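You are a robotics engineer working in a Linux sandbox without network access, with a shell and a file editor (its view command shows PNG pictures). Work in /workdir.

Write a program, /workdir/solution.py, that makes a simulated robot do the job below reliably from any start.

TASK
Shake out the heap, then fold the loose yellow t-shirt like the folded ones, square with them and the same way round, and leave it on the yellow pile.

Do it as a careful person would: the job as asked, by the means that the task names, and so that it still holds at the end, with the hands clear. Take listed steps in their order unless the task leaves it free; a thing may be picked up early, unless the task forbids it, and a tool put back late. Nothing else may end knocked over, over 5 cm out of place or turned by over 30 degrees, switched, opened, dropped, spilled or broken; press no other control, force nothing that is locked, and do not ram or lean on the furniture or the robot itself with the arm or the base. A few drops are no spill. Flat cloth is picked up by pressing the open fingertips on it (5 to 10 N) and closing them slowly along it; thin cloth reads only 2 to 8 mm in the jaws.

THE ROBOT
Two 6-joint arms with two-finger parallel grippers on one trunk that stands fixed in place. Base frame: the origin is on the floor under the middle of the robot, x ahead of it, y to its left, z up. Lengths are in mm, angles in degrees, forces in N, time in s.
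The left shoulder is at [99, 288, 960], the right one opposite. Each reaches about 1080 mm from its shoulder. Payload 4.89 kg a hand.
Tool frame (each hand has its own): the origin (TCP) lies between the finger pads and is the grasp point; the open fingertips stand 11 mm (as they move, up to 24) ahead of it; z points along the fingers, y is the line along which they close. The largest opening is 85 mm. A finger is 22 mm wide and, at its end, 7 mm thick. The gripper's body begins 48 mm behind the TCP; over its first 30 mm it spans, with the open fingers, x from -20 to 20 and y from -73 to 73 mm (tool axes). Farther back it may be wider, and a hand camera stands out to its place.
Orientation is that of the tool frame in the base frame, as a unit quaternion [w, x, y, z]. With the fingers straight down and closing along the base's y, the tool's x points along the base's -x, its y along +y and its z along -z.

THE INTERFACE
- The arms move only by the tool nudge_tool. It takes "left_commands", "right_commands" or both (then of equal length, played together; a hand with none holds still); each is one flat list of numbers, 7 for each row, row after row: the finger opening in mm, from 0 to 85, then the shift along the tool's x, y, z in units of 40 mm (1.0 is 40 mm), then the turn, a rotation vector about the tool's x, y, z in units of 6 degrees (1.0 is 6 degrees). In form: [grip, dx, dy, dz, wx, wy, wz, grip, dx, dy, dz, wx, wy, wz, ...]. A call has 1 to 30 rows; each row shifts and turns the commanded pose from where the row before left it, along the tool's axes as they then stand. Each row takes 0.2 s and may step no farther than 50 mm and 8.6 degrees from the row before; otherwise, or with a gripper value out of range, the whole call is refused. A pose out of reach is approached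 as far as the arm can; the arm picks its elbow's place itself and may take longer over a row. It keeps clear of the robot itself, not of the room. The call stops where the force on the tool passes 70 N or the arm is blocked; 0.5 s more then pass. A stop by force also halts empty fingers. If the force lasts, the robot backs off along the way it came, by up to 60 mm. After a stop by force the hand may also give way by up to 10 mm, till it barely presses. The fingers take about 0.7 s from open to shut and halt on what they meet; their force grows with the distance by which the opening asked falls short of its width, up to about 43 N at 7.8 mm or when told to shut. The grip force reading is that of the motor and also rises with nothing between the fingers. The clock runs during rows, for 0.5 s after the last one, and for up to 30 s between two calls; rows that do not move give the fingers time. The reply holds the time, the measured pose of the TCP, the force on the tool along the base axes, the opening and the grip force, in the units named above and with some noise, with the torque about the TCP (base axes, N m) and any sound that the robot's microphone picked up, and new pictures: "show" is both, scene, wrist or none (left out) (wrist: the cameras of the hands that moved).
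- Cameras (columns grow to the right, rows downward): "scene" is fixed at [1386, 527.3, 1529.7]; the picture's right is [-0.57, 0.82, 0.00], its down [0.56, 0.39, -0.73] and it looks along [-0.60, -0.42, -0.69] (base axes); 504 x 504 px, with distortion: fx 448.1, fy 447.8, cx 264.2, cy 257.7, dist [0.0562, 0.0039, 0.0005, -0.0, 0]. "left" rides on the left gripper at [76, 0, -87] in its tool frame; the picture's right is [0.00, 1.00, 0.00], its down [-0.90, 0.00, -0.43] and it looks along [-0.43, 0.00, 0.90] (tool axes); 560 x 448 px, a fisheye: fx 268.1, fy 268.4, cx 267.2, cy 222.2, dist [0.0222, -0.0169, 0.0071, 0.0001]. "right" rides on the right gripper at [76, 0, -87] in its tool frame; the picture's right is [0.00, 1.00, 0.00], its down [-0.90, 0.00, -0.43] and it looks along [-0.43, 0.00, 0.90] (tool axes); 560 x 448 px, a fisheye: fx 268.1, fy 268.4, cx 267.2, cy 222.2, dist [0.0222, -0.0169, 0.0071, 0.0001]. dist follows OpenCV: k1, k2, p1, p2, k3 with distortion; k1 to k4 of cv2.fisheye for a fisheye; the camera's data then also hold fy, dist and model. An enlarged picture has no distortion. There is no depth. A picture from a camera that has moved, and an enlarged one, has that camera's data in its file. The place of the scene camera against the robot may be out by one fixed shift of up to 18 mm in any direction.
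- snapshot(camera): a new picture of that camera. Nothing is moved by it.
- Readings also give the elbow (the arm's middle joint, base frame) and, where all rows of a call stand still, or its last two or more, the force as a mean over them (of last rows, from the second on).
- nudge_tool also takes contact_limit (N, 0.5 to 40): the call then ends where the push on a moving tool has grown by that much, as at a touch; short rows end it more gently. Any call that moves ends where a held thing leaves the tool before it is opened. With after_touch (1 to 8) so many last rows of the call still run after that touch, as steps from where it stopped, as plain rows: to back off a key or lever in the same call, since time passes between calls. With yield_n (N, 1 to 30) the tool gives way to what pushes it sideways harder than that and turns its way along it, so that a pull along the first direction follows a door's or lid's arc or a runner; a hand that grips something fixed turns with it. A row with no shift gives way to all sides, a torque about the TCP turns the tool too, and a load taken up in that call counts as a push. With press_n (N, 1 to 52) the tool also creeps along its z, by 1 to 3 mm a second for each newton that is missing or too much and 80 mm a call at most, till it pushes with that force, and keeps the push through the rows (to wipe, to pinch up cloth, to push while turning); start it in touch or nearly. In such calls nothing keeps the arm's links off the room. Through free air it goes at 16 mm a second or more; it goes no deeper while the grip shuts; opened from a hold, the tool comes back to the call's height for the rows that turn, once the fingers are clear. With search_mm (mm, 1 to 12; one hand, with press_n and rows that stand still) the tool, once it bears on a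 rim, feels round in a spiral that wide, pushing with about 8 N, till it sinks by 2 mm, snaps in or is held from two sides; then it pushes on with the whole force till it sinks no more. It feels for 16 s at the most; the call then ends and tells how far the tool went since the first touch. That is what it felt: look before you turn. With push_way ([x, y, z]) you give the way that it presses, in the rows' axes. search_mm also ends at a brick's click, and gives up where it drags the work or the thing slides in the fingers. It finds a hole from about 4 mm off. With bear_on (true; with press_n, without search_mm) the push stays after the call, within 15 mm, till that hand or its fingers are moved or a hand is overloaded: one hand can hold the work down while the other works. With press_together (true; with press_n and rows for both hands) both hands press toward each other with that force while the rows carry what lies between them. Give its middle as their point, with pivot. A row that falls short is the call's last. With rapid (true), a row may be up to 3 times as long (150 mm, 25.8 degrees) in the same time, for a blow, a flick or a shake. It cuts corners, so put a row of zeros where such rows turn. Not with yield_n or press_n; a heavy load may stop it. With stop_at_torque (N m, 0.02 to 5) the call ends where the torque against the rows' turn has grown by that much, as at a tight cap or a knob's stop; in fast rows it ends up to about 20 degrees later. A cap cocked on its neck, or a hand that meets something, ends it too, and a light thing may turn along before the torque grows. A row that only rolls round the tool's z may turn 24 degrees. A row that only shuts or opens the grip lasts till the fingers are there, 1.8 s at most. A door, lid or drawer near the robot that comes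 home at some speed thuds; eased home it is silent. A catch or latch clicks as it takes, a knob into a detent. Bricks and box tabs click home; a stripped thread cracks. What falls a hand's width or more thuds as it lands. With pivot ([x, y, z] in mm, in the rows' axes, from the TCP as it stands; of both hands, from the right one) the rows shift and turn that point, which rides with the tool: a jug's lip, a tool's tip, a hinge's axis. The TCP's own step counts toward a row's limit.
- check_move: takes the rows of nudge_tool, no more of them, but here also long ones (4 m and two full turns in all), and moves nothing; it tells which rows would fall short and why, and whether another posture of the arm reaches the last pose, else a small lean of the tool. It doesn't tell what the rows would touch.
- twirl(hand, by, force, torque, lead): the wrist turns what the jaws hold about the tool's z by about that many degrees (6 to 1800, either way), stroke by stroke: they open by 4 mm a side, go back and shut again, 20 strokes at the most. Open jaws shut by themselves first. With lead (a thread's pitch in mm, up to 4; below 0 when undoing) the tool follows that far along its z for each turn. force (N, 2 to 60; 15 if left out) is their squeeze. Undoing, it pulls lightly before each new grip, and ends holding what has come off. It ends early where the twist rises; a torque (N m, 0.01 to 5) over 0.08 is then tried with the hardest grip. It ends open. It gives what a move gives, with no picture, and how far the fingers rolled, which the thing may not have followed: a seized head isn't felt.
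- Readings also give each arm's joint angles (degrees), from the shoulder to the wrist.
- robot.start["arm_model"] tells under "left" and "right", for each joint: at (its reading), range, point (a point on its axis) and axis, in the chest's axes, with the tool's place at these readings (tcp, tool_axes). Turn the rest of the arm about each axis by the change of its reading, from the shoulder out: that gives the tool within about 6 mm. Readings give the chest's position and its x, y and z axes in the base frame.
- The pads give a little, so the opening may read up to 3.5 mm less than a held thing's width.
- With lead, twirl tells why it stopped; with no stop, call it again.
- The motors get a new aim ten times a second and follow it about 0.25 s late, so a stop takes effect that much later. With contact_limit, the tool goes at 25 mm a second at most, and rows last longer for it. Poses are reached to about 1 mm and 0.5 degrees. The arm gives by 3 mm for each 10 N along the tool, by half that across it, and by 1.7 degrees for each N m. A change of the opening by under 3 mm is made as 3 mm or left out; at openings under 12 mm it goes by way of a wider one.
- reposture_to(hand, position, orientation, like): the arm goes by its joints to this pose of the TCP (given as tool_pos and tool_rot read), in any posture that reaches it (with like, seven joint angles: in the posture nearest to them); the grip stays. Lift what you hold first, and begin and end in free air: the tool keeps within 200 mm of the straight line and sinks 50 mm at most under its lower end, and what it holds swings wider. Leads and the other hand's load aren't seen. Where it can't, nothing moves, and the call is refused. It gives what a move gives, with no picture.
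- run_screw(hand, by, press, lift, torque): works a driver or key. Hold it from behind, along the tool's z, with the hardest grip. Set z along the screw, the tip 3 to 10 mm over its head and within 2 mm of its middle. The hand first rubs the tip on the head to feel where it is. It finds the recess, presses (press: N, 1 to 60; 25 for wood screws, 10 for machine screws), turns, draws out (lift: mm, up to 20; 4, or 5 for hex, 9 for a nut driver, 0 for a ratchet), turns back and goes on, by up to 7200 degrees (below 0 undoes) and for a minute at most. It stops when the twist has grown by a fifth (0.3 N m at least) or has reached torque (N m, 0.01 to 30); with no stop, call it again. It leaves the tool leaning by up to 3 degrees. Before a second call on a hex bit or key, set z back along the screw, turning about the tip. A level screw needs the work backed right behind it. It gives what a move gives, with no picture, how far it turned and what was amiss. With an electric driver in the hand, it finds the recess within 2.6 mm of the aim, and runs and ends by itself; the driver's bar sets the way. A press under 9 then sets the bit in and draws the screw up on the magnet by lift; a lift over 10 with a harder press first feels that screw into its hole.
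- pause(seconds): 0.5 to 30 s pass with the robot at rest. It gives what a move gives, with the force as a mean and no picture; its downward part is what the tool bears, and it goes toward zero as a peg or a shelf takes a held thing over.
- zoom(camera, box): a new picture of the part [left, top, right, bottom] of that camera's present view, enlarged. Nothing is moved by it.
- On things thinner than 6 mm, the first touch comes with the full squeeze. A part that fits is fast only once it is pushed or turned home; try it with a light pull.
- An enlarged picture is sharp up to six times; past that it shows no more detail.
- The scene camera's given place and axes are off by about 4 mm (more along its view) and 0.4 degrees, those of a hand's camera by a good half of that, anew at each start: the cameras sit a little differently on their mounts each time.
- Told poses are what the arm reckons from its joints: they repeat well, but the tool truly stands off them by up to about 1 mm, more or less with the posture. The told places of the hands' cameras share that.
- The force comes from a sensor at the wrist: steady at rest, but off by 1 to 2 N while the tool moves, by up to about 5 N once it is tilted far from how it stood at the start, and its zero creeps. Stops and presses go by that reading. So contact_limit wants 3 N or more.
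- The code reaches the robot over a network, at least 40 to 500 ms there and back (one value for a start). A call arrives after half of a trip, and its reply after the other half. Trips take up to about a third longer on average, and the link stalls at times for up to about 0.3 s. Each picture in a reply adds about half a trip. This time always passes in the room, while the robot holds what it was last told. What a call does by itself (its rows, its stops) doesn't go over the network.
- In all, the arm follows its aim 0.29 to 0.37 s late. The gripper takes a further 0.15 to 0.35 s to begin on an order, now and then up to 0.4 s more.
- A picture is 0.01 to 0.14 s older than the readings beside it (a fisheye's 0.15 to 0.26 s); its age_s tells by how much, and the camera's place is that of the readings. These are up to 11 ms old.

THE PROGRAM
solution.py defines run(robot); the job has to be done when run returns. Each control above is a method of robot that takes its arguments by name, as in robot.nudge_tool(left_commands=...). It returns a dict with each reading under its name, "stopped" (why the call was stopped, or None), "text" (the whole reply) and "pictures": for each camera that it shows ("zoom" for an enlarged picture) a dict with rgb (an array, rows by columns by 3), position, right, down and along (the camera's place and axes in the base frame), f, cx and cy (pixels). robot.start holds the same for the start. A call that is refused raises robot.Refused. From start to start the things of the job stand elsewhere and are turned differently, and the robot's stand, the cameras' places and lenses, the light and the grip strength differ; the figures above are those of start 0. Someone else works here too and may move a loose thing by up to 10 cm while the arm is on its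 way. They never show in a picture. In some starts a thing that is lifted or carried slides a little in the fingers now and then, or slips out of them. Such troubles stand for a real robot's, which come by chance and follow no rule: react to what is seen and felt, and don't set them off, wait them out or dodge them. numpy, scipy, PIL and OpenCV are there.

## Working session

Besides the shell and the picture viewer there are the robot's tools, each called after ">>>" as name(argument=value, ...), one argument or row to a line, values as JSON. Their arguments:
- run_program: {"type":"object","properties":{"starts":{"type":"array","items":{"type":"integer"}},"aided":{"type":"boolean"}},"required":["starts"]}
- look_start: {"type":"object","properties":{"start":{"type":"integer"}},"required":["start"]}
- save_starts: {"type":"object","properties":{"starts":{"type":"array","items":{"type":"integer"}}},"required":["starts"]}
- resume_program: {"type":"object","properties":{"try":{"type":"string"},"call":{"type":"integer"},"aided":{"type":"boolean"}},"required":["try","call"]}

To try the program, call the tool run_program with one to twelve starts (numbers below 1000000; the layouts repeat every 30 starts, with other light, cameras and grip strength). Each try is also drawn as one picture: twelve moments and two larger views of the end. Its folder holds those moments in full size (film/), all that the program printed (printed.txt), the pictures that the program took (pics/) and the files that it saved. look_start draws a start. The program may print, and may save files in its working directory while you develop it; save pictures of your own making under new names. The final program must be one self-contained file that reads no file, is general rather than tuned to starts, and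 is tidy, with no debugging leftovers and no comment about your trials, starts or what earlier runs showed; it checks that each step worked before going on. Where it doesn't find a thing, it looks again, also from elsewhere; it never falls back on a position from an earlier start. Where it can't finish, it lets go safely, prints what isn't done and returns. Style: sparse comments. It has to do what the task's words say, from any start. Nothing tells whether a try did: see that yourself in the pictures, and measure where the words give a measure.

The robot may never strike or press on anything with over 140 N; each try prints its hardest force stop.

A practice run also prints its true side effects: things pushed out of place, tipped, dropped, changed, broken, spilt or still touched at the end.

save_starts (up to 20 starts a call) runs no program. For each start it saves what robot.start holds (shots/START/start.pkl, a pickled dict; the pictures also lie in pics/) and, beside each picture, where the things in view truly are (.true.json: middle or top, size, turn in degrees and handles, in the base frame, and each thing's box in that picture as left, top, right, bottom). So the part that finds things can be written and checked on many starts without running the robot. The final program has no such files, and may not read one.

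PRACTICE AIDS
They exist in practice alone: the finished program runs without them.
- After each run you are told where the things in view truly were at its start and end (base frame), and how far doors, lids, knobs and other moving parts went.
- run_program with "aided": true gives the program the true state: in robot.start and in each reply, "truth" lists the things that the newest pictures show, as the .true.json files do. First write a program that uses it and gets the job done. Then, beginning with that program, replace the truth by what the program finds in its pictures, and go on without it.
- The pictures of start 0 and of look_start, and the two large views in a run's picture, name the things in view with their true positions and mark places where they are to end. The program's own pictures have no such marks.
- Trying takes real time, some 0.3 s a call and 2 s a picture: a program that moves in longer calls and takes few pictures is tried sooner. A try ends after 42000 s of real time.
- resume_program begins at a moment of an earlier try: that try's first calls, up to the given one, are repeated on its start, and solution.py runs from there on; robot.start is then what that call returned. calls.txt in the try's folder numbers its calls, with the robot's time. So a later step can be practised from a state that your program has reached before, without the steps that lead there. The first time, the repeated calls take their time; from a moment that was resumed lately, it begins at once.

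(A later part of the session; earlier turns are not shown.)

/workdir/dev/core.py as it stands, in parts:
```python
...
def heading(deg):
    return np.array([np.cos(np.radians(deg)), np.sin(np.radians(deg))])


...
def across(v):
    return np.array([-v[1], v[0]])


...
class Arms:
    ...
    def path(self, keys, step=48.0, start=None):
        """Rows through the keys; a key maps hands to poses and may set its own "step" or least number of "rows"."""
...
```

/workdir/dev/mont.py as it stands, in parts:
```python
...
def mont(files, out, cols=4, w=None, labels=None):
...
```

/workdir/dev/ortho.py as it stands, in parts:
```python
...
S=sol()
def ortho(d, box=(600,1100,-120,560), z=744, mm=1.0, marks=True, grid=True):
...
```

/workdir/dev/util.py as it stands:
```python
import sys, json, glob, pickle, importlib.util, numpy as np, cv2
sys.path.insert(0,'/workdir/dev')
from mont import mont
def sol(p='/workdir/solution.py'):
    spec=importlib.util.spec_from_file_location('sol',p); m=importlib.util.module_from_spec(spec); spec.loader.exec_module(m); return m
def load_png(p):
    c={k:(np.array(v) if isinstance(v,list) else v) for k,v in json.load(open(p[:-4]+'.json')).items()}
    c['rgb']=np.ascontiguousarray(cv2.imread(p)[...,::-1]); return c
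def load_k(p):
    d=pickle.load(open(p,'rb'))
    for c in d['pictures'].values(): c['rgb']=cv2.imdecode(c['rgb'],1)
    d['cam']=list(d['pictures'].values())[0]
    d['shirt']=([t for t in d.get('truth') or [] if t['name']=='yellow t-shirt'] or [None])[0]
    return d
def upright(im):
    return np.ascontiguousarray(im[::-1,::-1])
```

View /workdir/view/a.png

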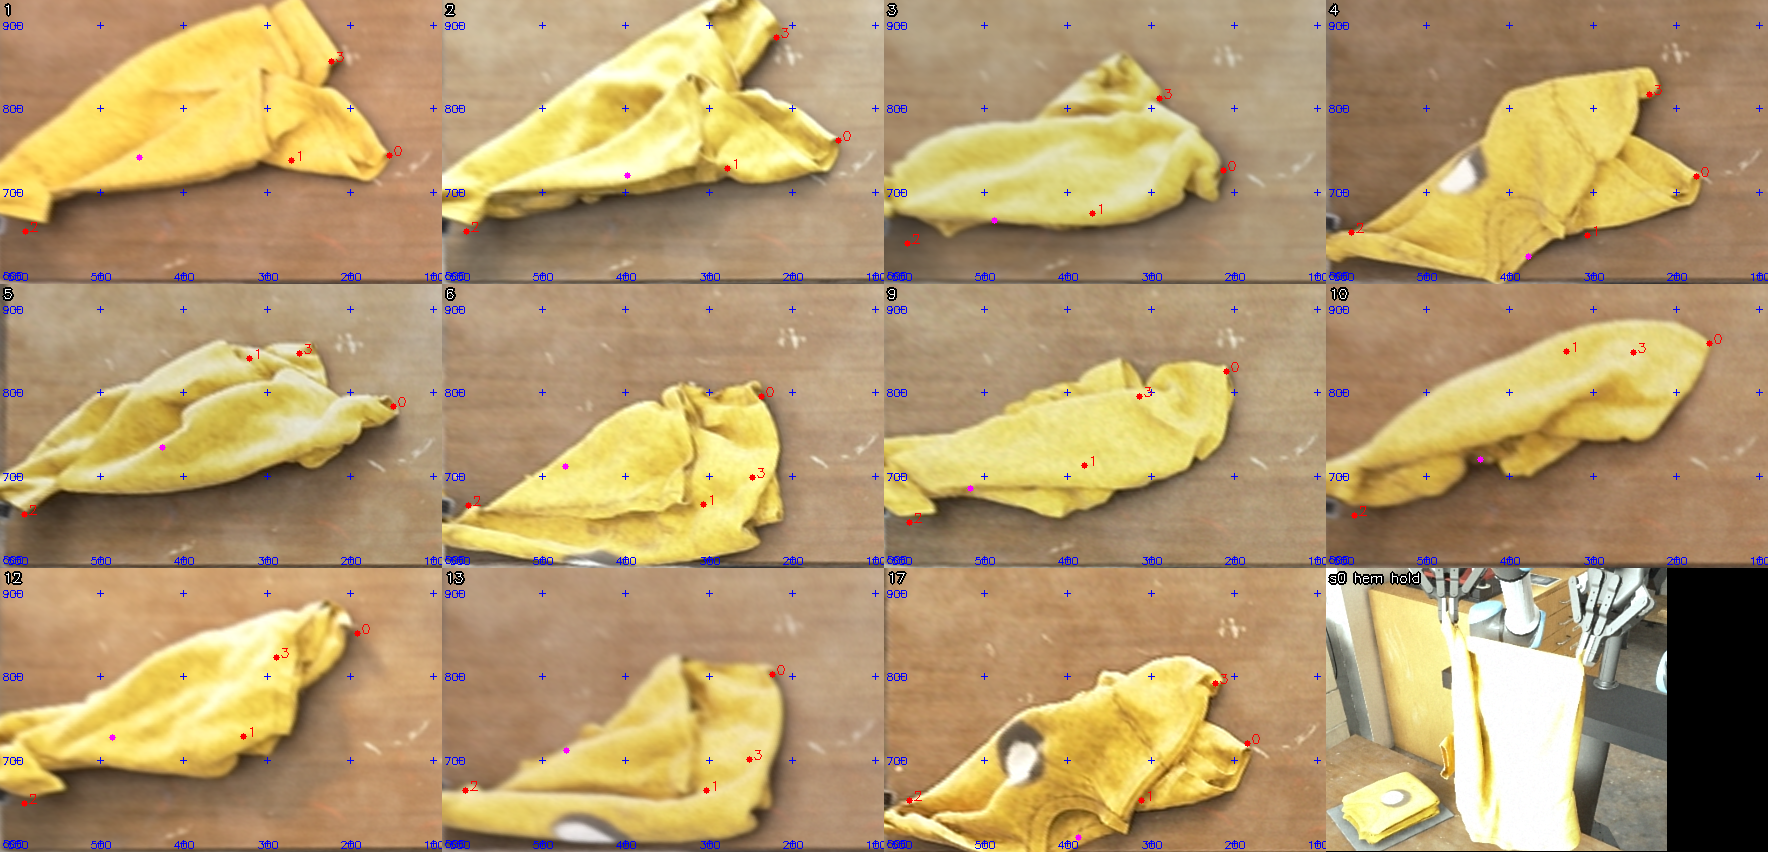

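```bash
cd /workdir; for s in 1 4 10 17; do echo "== $s"; grep -A2 -E "^pinch|^variant" runs/007_start$s/log.txt | grep -v "^--" | cut -c1-200 | head -20; done; cat runs/007_start4/printed.txt | head; sed -n 1,12p runs/007_start4/calls.txt | cut -c1-200
```

```text
== 1
variant: press 0 shake 1
  call n=5  t=1.8 (+1.8, real 4) l [740, 329, 1099] e1 F[0, 0, 0] g85.1 r [600, -111, 1200] e1 F[1, 0, 0] g85.1 
PIC 1 heap t=None ([[879, 346, 742], [802, 327, 741], [746, 429, 741], [851, 257, 741]], [704.0, 358.0, 742.0], 0.21, 848.0)
pinch left [743.1, 424.0] [-1.0, -0.0] [743.1, 424.0, 758.3, -87.3, 0.0, -0.0, 60.0]
  call n=23  t=7.7 (+5.9, real 82) l [743, 424, 764] e2 F[-1, -3, 4] g4.3 r [600, -110, 1200] e0 F[1, 1, 1] g85.1 
  call n=16  t=11.8 (+4.1, real 147) l [850, 49, 1339] e1 F[-1, -5, -2] g4.0 r [600, -110, 1200] e0 F[0, 1, 1] g85.1 
pinch left [746.7, 180.0] [1.0, -0.0] [746.7, 180.0, 758.3, -91.6, -0.0, -0.0, 60.0]
  call n=28  t=27.7 (+8.5, real 150) l [747, 180, 766] e4 F[0, -1, 8] g5.0 r [600, -111, 1200] e1 F[1, 0, 1] g85.1 
  call n=15  t=31.5 (+3.8, real 195) l [849, 49, 1341] e2 F[-2, -5, -2] g5.0 r [600, -111, 1200] e1 F[1, 0, 0] g85.1 
pinch right [677.8, 167.7] [1.0, -0.2] [677.8, 167.7, 758.3, 80.8, 0.0, 0.0, 60.0]
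  call n=22  t=44.9 (+6.1, real 228) l [655, 589, 790] e1 F[0, -1, 0] g5.0 r [678, 167, 765] e3 F[0, 1, 4] g4.0 
  call n=10  t=47.7 (+2.8, real 109) l [660, 449, 1170] e1 F[1, -2, 0] g5.0 r [661, 51, 1168] e3 F[1, 1, 0] g4.0 
pinch right [764.0, 296.3] [0.0, -1.0] [753.4, 294.8, 760.1, 8.2, 35.6, 5.1, 60.0]
  call n=21  t=68.8 (+6.2, real 239) l [975, 437, 776] e1 F[0, -2, 2] g5.0 r [752, 296, 767] e3 F[1, 1, 6] g4.0 
  call n=13  t=73.2 (+4.4, real 166) l [820, 285, 1290] e0 F[1, -2, 0] g5.0 r [822, 56, 1289] e2 F[0, 0, 0] g3.6 
== 4
variant: press 0 shake 1
  call n=5  t=2.7 (+2.7, real 6) l [740, 330, 1100] e1 F[0, 0, 0] g85.2 r [600, -110, 1200] e1 F[1, 1, 1] g85.2 
PIC 1 heap t=None ([[711, 334, 742], [788, 353, 741], [844, 251, 741], [739, 423, 741]], [886.0, 322.0, 742.0], 0.2, 848.0)
pinch left [853.6, 253.9] [1.0, 0.1] [853.6, 253.9, 758.3, -84.3, 0.0, -0.0, 60.0]
  call n=23  t=9.7 (+7.0, real 111) l [853, 256, 765] e3 F[0, -1, 7] g3.6 r [600, -110, 1201] e1 F[1, 1, 0] g85.2 
  call n=15  t=13.6 (+3.9, real 126) l [849, 50, 1340] e1 F[0, 0, -2] g3.6 r [600, -110, 1200] e1 F[1, 1, 0] g85.2 
pinch left [713.2, 193.0] [1.0, 0.3] [713.2, 193.0, 758.3, -73.6, 0.0, -0.0, 60.0]
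  call n=27  t=30.3 (+8.3, real 157) l [713, 194, 765] e3 F[0, -2, 7] g3.6 r [600, -110, 1201] e1 F[1, 1, 0] g85.2 
  call n=14  t=34.0 (+3.7, real 224) l [849, 50, 1340] e1 F[-1, 0, -2] g3.6 r [600, -110, 1200] e1 F[1, 1, 1] g85.2 
pinch right [799.1, 184.8] [0.8, 0.6] [793.0, 186.3, 760.3, -14.1, 19.4, -4.9, 60.0]
  call n=23  t=48.1 (+6.6, real 228) l [655, 590, 790] e0 F[0, 0, 0] g3.6 r [794, 187, 769] e5 F[1, 1, 7] g6.0 
  call n=10  t=51.0 (+2.9, real 105) l [659, 450, 1169] e1 F[0, 0, -1] g3.6 r [661, 50, 1168] e2 F[1, 1, 0] g3.9 
pinch right [715.3, 302.4] [-0.2, -1.0] [705.7, 303.4, 760.3, -5.9, 31.8, -3.3, 60.0]
  call n=20  t=69.4 (+3.2, real 99) l [975, 438, 775] e0 F[0, 0, 0] g3.6 r [699, 286, 903] e140 F[0, 0, 0] g60.3 
  call n=12  t=72.8 (+3.4, real 105) l [819, 323, 1290] e1 F[0, 0, -1] g3.6 r [820, 16, 1290] e1 F[0, 1, 0] g0.0 
== 10
variant: press 1 shake 0
  call n=6  t=3.0 (+3.0, real 6) l [740, 331, 1101] e1 F[0, 1, 0] g85.3 r [600, -110, 1200] e0 F[-1, 1, -2] g85.3 
PIC 1 heap t=None ([[879, 346, 742], [802, 327, 741], [746, 429, 741], [851, 257, 741]], [704.0, 358.0, 742.0], 0.21, 848.0)
pinch left [744.5, 422.0] [-1.0, -0.0] [744.5, 422.0, 758.3, -88.9, 0.0, -0.0, 60.0]
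  call n=14  t=7.0 (+4.0, real 29) l [743, 422, 761] e2 F[-1, 0, 4] g60.3 r [600, -110, 1200] e0 F[0, 1, -2] g85.3 
  call n=4 {'press_n': 7} t=11.4 (+4.4, real 144) l [744, 423, 766] e6 F[1, 1, 7] g3.6 r [600, -110, 1200] e0 F[0, 1, -2] g85.3 
pinch left [850.9, 182.9] [1.0, 0.3] [850.9, 182.9, 758.3, -72.7, 0.0, -0.0, 60.0]
  call n=19  t=26.7 (+6.1, real 97) l [854, 184, 760] e3 F[0, 0, 5] g60.3 r [600, -110, 1200] e0 F[0, 1, -1] g85.3 
  call n=4 {'press_n': 7} t=30.5 (+3.8, real 129) l [854, 184, 766] e7 F[0, 0, 8] g4.1 r [600, -110, 1200] e1 F[0, 1, -1] g85.3 
pinch right [715.8, 193.9] [1.0, -0.1] [715.8, 193.9, 758.3, 85.8, 0.0, 0.0, 60.0]
  call n=13  t=43.9 (+4.1, real 146) l [653, 586, 788] e0 F[0, 0, 0] g4.1 r [716, 194, 761] e2 F[0, -1, 6] g60.8 
  call n=4 {'press_n': 7} t=47.9 (+4.0, real 166) l [653, 586, 788] e0 F[0, 0, 1] g4.1 r [717, 194, 767] e8 F[2, 1, 8] g6.0 
pinch right [823.5, 200.9] [0.2, -1.0] [816.2, 199.3, 760.4, 11.7, 23.5, 4.9, 60.0]
  call n=11  t=68.4 (+3.4, real 113) l [976, 412, 774] e1 F[0, 0, 0] g4.1 r [816, 199, 764] e3 F[0, -1, 4] g60.8 
  call n=4 {'press_n': 7} t=73.0 (+4.6, real 176) l [975, 412, 775] e1 F[0, 0, 1] g4.1 r [816, 200, 769] e5 F[1, 0, 9] g5.2 
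== 17
variant: press 0 shake 0
  call n=5  t=2.6 (+2.6, real 9) l [740, 329, 1100] e1 F[0, 0, 0] g85.2 r [599, -109, 1199] e2 F[0, 2, 0] g85.2 
PIC 1 heap t=None ([[711, 334, 742], [788, 353, 741], [844, 251, 741], [739, 423, 741]], [886.0, 322.0, 742.0], 0.2, 848.0)
pinch left [851.1, 255.8] [1.0, 0.1] [851.1, 255.8, 758.3, -83.0, 0.0, -0.0, 60.0]
  call n=23  t=9.2 (+6.6, real 106) l [850, 256, 765] e3 F[-2, -2, 8] g4.0 r [599, -109, 1200] e1 F[0, 2, 0] g85.2 
  call n=15  t=13.9 (+4.7, real 150) l [850, 50, 1339] e1 F[2, 0, 0] g4.0 r [601, -110, 1200] e1 F[0, 2, 0] g85.2 
pinch left [707.0, 206.3] [0.9, 0.4] [707.0, 206.3, 758.3, -68.0, 0.0, -0.0, 60.0]
  call n=27  t=27.9 (+9.0, real 191) l [708, 207, 767] e5 F[2, 1, 9] g4.4 r [600, -110, 1200] e0 F[0, 2, 0] g85.2 
  call n=14  t=31.6 (+3.7, real 193) l [850, 50, 1341] e1 F[2, -1, 0] g4.4 r [600, -110, 1200] e0 F[0, 2, 0] g85.2 
pinch right [750.4, 190.0] [0.9, 0.4] [750.8, 187.5, 759.4, 98.6, -1.2, 7.9, 60.0]
  call n=23  t=43.7 (+7.1, real 264) l [655, 590, 790] e1 F[0, 0, 0] g4.4 r [751, 186, 766] e2 F[-2, 1, 6] g4.0 
  call n=10  t=47.7 (+4.0, real 141) l [660, 446, 1170] e1 F[0, -1, -1] g4.4 r [660, 55, 1169] e1 F[0, 2, 0] g4.0 
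pinch right [717.7, 293.8] [-0.4, -0.9] [709.1, 294.2, 760.4, -2.8, 28.0, -1.4, 60.0]
  call n=20  t=68.7 (+5.4, real 194) l [975, 429, 775] e0 F[0, -1, 1] g4.4 r [709, 294, 767] e3 F[4, 0, 6] g3.2 
  call n=13  t=72.5 (+3.8, real 147) l [821, 302, 1289] e1 F[0, -1, 0] g4.4 r [820, 37, 1289] e1 F[0, 3, 0] g3.2 
abort empty
1 2.7 s nudge_tool
2 3.1 s zoom
3 9.7 s nudge_tool
4 13.6 s nudge_tool
5 13.8 s snapshot
6 17.1 s nudge_tool
7 17.4 s snapshot
8 22.0 s nudge_tool
9 22.5 s snapshot
10 22.9 s zoom
11 30.3 s nudge_tool
12 34.0 s nudge_tool
```

```bash
cd /workdir; grep -h -B1 -A2 "stopped\|\['" runs/007_start*/log.txt | cut -c1-420 | head -50; for s in 0 1 2 3 5 6 10 12 13 17; do tail -5 runs/007_start$s/log.txt | grep call | tail -1| cut -c1-60; done; grep -h -A3 "^free" runs/007_start4/log.txt | cut -c1-400;  grep -h "n=20" runs/007_start4/log.txt
```

```text
  call n=12  t=77.2 (+4.2, real 163) l [821, 284, 1289] e2 F[0, 0, 0] g4.1 r [822, 58, 1286] e5 F[0, 0, -2] g5.2 
  call n=9 {'contact_limit': 4} t=79.7 (+2.5, real 91) l [821, 312, 1289] e12 F[1, -3, 0] g4.1 r [821, 28, 1289] e12 F[0, 3, -2] g5.2 stopped in row 9 (left hand): the force on the tool changed by as much as was asked; the commanded pose now lies on the row's line, as far along as the tool got
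span 284.2
PIC 12 stretch t=None ([[851, 312, 1281], [819, 33, 1252], [895, 21, 981], [811, 21, 1275]], [829.0, 25.0, 1042.0], 0.12, 1289.0)
--
  call n=10  t=55.7 (+3.7, real 145) l [660, 438, 1169] e1 F[0, 0, 1] g4.5 r [662, 61, 1168] e3 F[-1, 0, 1] g6.7 
  call n=8 {'contact_limit': 4} t=58.5 (+2.8, real 120) l [660, 476, 1168] e3 F[0, -3, 1] g4.5 r [660, 23, 1169] e2 F[-1, 3, 0] g6.7 stopped in row 8 (right hand): the force on the tool changed by as much as was asked; the commanded pose now lies on the row's line, as far along as the tool got
span 452.9
PIC 8 stretch t=None ([[674, 471, 1153], [659, 300, 967], [679, 62, 1111], [695, 268, 958]], [705.0, 62.0, 1099.0], 0.16, 1182.0)
--
  call n=12  t=82.0 (+3.5, real 129) l [817, 281, 1290] e3 F[0, 1, 1] g4.5 r [822, 62, 1289] e5 F[-1, 0, 1] g4.5 
  call n=9 {'contact_limit': 4} t=84.5 (+2.5, real 81) l [821, 311, 1290] e11 F[1, -2, 1] g4.5 r [821, 31, 1288] e14 F[-1, 3, 0] g4.5 stopped in row 9 (left hand): the force on the tool changed by as much as was asked; the commanded pose now lies on the row's line, as far along as the tool got
span 279.81
PIC 12 stretch t=None ([[835, 306, 1274], [813, 40, 1264], [897, 34, 972], [818, 29, 1265]], [844.0, 12.0, 1046.0], 0.13, 1293.0)
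--
  call n=13  t=79.5 (+4.2, real 121) l [823, 258, 1289] e3 F[0, -1, 0] g5.9 r [823, 84, 1287] e5 F[0, 2, 0] g4.0 
  call n=9 {'contact_limit': 4} t=82.1 (+2.6, real 78) l [821, 293, 1289] e6 F[0, -3, 0] g6.3 r [820, 49, 1288] e8 F[-1, 5, 0] g4.0 stopped in row 9 (left hand): the force on the tool changed by as much as was asked; the commanded pose now lies on the row's line, as far along as the tool got
span 244.61
PIC 14 stretch t=None ([[856, 284, 1264], [855, 262, 1112], [883, 213, 919], [820, 47, 1250]], [841.0, 78.0, 1082.0], 0.12, 1308.0)
--
  call n=13  t=68.8 (+3.5, real 137) l [820, 274, 1290] e1 F[-1, 0, 1] g4.4 r [821, 68, 1289] e2 F[-1, 1, -1] g4.0 
  call n=8 {'contact_limit': 4} t=71.2 (+2.4, real 85) l [820, 308, 1289] e5 F[-1, -2, 1] g4.4 r [821, 34, 1288] e8 F[-1, 3, -1] g4.0 stopped in row 8 (left hand): the force on the tool changed by as much as was asked; the commanded pose now lies on the row's line, as far along as the tool got
span 274.01
PIC 14 stretch t=None ([[845, 309, 1249], [876, 133, 1146], [868, 144, 900], [810, 46, 1217]], [842.0, 16.0, 1120.0], 0.14, 1293.0)
--
pinch right [761.2, 248.3] [0.8, 0.5] [762.6, 239.8, 760.4, 99.9, -4.8, 27.6, 60.0]
  call n=23  t=39.6 (+5.1, real 189) l [652, 590, 790] e0 F[0, 0, 0] g3.3 r [763, 240, 770] e6 F[1, 0, 2] g4.0 stopped in row 20 (right hand): the held thing left the tool; the commanded pose is now the measured one
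  call n=10  t=42.6 (+3.0, real 124) l [660, 420, 1169] e1 F[0, 0, -1] g3.3 r [661, 80, 1170] e1 F[0, 0, 0] g3.5 
  call n=8 {'contact_limit': 4} t=44.9 (+2.3, real 94) l [660, 460, 1169] e2 F[0, -3, 0] g3.5 r [661, 41, 1169] e2 F[0, 4, -1] g3.5 
  call n=16  t=105.3 (+5.7, real 73) l [741, 218, 1249] e2 F
  call n=16  t=90.1 (+5.5, real 122) l [740, 219, 1250] e1 F
  call n=16  t=89.0 (+5.7, real 96) l [740, 221, 1249] e1 F[
  call n=16  t=93.8 (+4.6, real 60) l [740, 221, 1250] e1 F[
  call n=16  t=90.0 (+5.6, real 89) l [740, 220, 1250] e1 F[
  call n=16  t=84.0 (+5.2, real 83) l [740, 220, 1250] e1 F[
  call n=16  t=94.9 (+6.5, real 95) l [742, 221, 1249] e2 F[
  call n=16  t=100.8 (+5.5, real 76) l [741, 220, 1251] e1 F
  call n=16  t=98.9 (+6.1, real 84) l [739, 221, 1250] e1 F[
  call n=16  t=88.8 (+5.7, real 125) l [741, 220, 1249] e1 F
free right
  call n=16  t=66.2 (+5.3, real 175) l [975, 438, 775] e0 F[0, 0, 0] g3.6 r [639, 121, 1200] e1 F[0, 1, 0] g85.2 
PIC 13 diag t=None ([[987, 438, 756], [803, 244, 754], [995, -34, 753], [691, 322, 743]], [774.0, 79.0, 742.0], 0.65, 772.0)
pinch right [715.3, 302.4] [-0.2, -1.0] [705.7, 303.4, 760.3, -5.9, 31.8, -3.3, 60.0]
  call n=20  t=69.4 (+3.2, real 99) l [975, 438, 775] e0 F[0, 0, 0] g3.6 r [699, 286, 903] e140 F[0, 0, 0] g60.3 
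```

```bash
cd /workdir; python3 - <<'EOF'
import sys
sys.path.insert(0,'dev')
from ortho import *
ims=[];labs=[]
for s in [0,1,2,3,5,9,10,13]:
    f=sorted(glob.glob(f'runs/007_start{s}/k*_trail.pkl'))[0]; d=load_k(f)
    F=sorted([t for t in d['truth'] if t['name'].startswith('folded')],key=lambda t:t['centre'][2])
    c=np.array(F[-1]['centre'][:2]).astype(int)
    im,P=ortho(d,(c[0]-165,c[0]+165,c[1]-165,c[1]+165),z=788,mm=0.72,marks=False,grid=False)
    for t,col in zip(F,((255,0,0),(0,0,255))):
        a=S.heading(t['yaw']+90); l=S.across(a); m=np.array(t['centre'][:2])
        cv2.polylines(im,[np.array([P(m+i*114.5*a+j*94.5*l) for i,j in((1,1),(1,-1),(-1,-1),(-1,1))])],True,col,1)
        cv2.circle(im,P(m),2,col,-1)
    ims.append(im); labs.append(str(s))
mont(ims,'view/a.png',4,None,labs)
EOF
```

```text
Traceback (most recent call last):
  File "<stdin>", line 8, in <module>
IndexError: list index out of range
```

View /workdir/view/a.png

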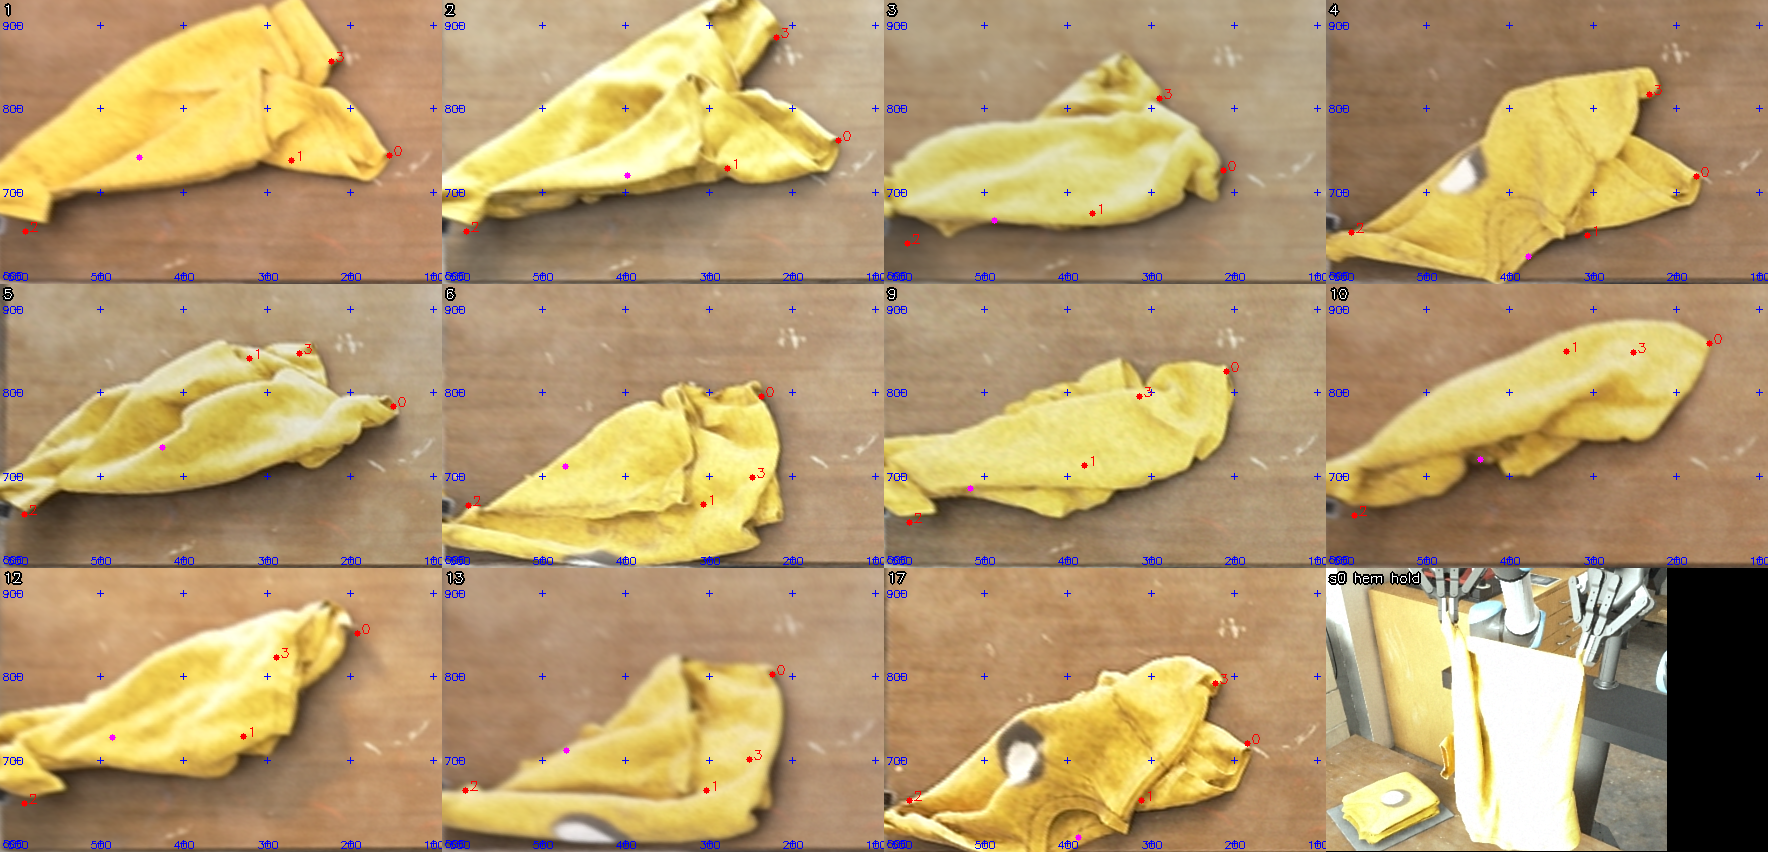

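```bash
cd /workdir; ls dev runs | head -80; cat dev/build.sh; cat dev/core.py
```

```text
dev:
base.py
build.sh
core.py
dbg.py
exp.py
kin.py
kview.py
mock.py
mont.py
ortho.py
see.py
t.py
util.py

runs:
002_start1
003_start1
004_start0
004_start10
004_start12
004_start14
004_start2
004_start3
004_start4
004_start5
004_start6
004_start7
004_start8
004_start9
005_start2
006_start4
007_start0
007_start1
007_start10
007_start12
007_start13
007_start17
007_start2
007_start3
007_start4
007_start5
007_start6
007_start9
cd /workdir; cat dev/core.py dev/dbg.py dev/see.py ${1:-dev/exp.py} > solution.py
import numpy as np
import cv2
from scipy.spatial.transform import Rotation

HANDS = ("left", "right")
ARM_BASE = {"left": np.array([60.0, 420.0, 960.0]), "right": np.array([60.0, -420.0, 960.0])}
DOWN = np.diag([-1.0, 1.0, -1.0])
X, Y, Z, YAW, LEAN_X, LEAN_Y, GRIP = range(7)
UP = np.array([0, 0, 1.0, 0, 0, 0, 0])


def norm(v):
    return float(np.linalg.norm(v))


def unit(v):
    return np.asarray(v, float) / (norm(v) + 1e-9)


def heading(deg):
    return np.array([np.cos(np.radians(deg)), np.sin(np.radians(deg))])


def azimuth(v):
    return float(np.degrees(np.arctan2(v[1], v[0])))


def across(v):
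    return np.array([-v[1], v[0]])


def wrap(deg, period=360.0):
    return (deg + period / 2) % period - period / 2


# ---------------------------------------------------------------- cameras

def project(cam, pts):
    d = np.asarray(pts, float) - cam["position"]
    x, y, z = d @ cam["right"], d @ cam["down"], d @ cam["along"]
    k = cam.get("dist")
    if cam.get("model") == "fisheye":
        r = np.hypot(x, y) + 1e-9
        t = np.arctan2(r, z)
        s = t * (1 + k[0] * t**2 + k[1] * t**4 + k[2] * t**6 + k[3] * t**8) / r
    else:
        s = 1 / np.maximum(z, 1e-3)
        if k is not None:
            q = np.minimum((x * x + y * y) * s * s, 4.0)
            s = s * (1 + k[0] * q + k[1] * q * q)
    return np.stack([cam["cx"] + cam["f"] * x * s, cam["cy"] + cam.get("fy", cam["f"]) * y * s], -1)


def rays(cam, px):
    px = np.asarray(px, float)
    u, v = (px[..., 0] - cam["cx"]) / cam["f"], (px[..., 1] - cam["cy"]) / cam["f"]
    return u[..., None] * cam["right"] + v[..., None] * cam["down"] + cam["along"]


# ---------------------------------------------------------------- arms

def pose(xy, z, yaw=0.0, lean=(0.0, 0.0), grip=85.0):
    """A pose is the TCP, a turn about the vertical, a lean of the fingers (degrees toward x and y) and an opening."""
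    return np.array([xy[0], xy[1], z, yaw, lean[0], lean[1], grip], float)


def moved(q, xy=None, z=None, yaw=None, lean=None, grip=None):
    q = q.copy()
    for where, value in ((slice(0, 2), xy), (Z, z), (YAW, yaw), (slice(4, 6), lean), (GRIP, grip)):
        if value is not None:
            q[where] = value
    return q


def frame(q):
    tilt = cv2.Rodrigues(np.radians([q[LEAN_Y], -q[LEAN_X], 0.0]))[0]
    return tilt @ cv2.Rodrigues(np.radians([0.0, 0.0, q[YAW]]))[0] @ DOWN


def turn_between(A, B):
    return np.degrees(cv2.Rodrigues(A.T @ B)[0].ravel())


def tip_length(opening):
    return float(np.interp(opening, [0, 20, 40, 60, 85], [23.3, 23.7, 22.0, 18.3, 10.3]))


def arm_shape(hand, q):
    """Stretch of the arm from shoulder to wrist, the last joint's angle, and the arm's middle line."""
    R = frame(q)
    z, base = R[:, 2], ARM_BASE[hand]
    w = q[:3] - 242 * z - base
    az = np.arctan2(w[1], w[0]) + np.sign(base[1]) * np.arcsin(min(1.0, 133.3 / np.hypot(w[0], w[1])))
    e = np.array([np.cos(az), np.sin(az), 0.0])
    a = unit([-z[2] * e[0], -z[2] * e[1], z[0] * e[0] + z[1] * e[1]])
    w4 = w - 99.7 * a
    u, v = w4 @ e, w4[2]
    stretch = np.hypot(u, v)
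    rise = np.arctan2(v, u) + np.arccos(np.clip((stretch**2 + 425**2 - 392**2) / (850 * stretch), -1, 1))
    elbow = 425 * (np.cos(rise) * e + [0, 0, np.sin(rise)])
    line = [q[:3], w + base, w4 + base, u * e + [0, 0, v] + base, elbow + base]
    return stretch, np.degrees(np.arctan2(a @ R[:, 1], -a @ R[:, 0])), np.array(line)


def within_reach(hand, q, limit=803.0):
    """The pose, leant outward as far as it takes to reach it."""
    out = unit(q[:2] - ARM_BASE[hand][:2])
    q = q.copy()
    while arm_shape(hand, q)[0] > limit and q[4:6] @ out < 88:
        q[4:6] += out
    return q


def pinch_pose(hand, xy, z, closing, opening, now_yaw, strict=1.0):
    """Both fingertips on the plane z at xy, closing as nearly along the given direction as reach allows."""
    best = None
    radial = azimuth(np.asarray(xy) - ARM_BASE[hand][:2])
    for yaw in azimuth(closing) + np.arange(-360, 361, 7.5):
        if abs(yaw - radial) > 125:
            continue
        cost = strict * abs(wrap(yaw + 90 - azimuth(closing), 180)) + 0.1 * abs(yaw - now_yaw) + 0.1 * abs(yaw - radial)
        for tilt in range(0, 37 if abs(yaw - radial) < 60 else 1, 4):
            if best is not None and cost + 0.8 * tilt >= best[0]:
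                break
            q = pose(xy, z + 9 * np.sin(np.radians(tilt)), yaw, tilt * heading(yaw), opening)
            q[:3] -= tip_length(opening) * frame(q)[:, 2]
            if arm_shape(hand, q)[0] <= 800:
                best = (cost + 0.8 * tilt, q)
                break
    return None if best is None else best[1]


class Arms:
    """Turns key poses into rows and keeps track of the commanded poses."""

    def __init__(self, robot):
        self.robot = robot
        self.state = robot.start
        self.at = {h: self.measured(h, pose((0, 0), 0)) for h in HANDS}

    def measured(self, hand, like):
        w, x, y, z = self.state[hand + "_tool_rot"]
        R = Rotation.from_quat([x, y, z, w]).as_matrix()
        lean = unit(R[:2, 2]) * np.degrees(np.arccos(np.clip(-R[2, 2], -1, 1)))
        rest = frame(pose((0, 0), 0, 0, lean)).T @ R
        yaw = like[YAW] + wrap(-azimuth(rest[:2, 0]) - like[YAW])
        p = self.state[hand + "_tool_pos"]
        return pose(p, p[2], yaw, lean, like[GRIP])

    def gap(self, hand):
        return self.state[hand + "_finger_gap"]

    def force(self, hand):
        return np.array(self.state[hand + "_ft_force"])

    def path(self, keys, step=48.0, start=None):
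        """Rows through the keys; a key maps hands to poses and may set its own "step" or least number of "rows"."""
        now = dict(start or self.at)
        rows = []
        for key in keys:
            a, b = now, {h: key.get(h, now[h]) for h in HANDS}
            longest = key.get("step", step)
            most_turn = 8.3 if longest <= 49 else 16.0

            def between(s):
                return {h: within_reach(h, moved(a[h] + s * (b[h] - a[h]), grip=b[h][GRIP])) if h in key else a[h]
                        for h in HANDS}

            def size(p, q):
                return max(max(norm(q[h][:3] - p[h][:3]) / longest,
                               norm(turn_between(frame(p[h]), frame(q[h]))) / most_turn) for h in HANDS)

            ends = between(1.0)
            n = int(np.ceil(max(key.get("rows", 1), size(a, ends), *(abs(b[h][YAW] - a[h][YAW]) / most_turn for h in HANDS))))
            todo, s0, last = list(np.arange(n, 0, -1) / n), 0.0, a
            while todo:
                row = between(todo[-1])
                if size(last, row) > 1.02 and todo[-1] - s0 > 1e-3:
                    todo.append((s0 + todo[-1]) / 2)
                else:
                    rows.append(row)
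                    s0, last = todo.pop(), row
            now = last
        return rows

    def play(self, rows, **options):
        """Runs the rows; gives the reason if a call was stopped."""
        for first in range(0, len(rows), 30):
            part = rows[first:first + 30]
            commands, rapid = {}, False
            for h in HANDS:
                if all(row[h] is self.at[h] for row in part):
                    continue
                q, flat = self.at[h], []
                for row in part:
                    R = frame(q)
                    shift, turn = R.T @ (row[h][:3] - q[:3]), turn_between(R, frame(row[h]))
                    rapid |= norm(shift) > 49.9 or norm(turn) > 8.55
                    flat += [row[h][GRIP], *(shift / 40), *(turn / 6)]
                    q = row[h]
                commands[h + "_commands"] = [float(v) for v in flat]
            self.state = self.robot.nudge_tool(**commands, **options, **({"rapid": True} if rapid else {}))
            self.at = dict(part[-1])
            stopped = self.state["stopped"]
            log_call(self, len(part), rapid, options)
            for h in HANDS:
                if h + "_commands" in commands:
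                    seen = self.measured(h, self.at[h])
                    seen[:3] -= 0.3 * frame(seen)[:, 2] * (self.force(h) @ frame(seen)[:, 2]) * (norm(self.force(h)) > 5)
                    if stopped or "press_n" in options or (not rapid and norm(seen[:3] - self.at[h][:3]) > 2.5):
                        self.at[h] = seen
            if stopped:
                return stopped
        return None

    def go(self, *keys, step=48.0, **options):
        return self.play(self.path(keys, step), **options)
```

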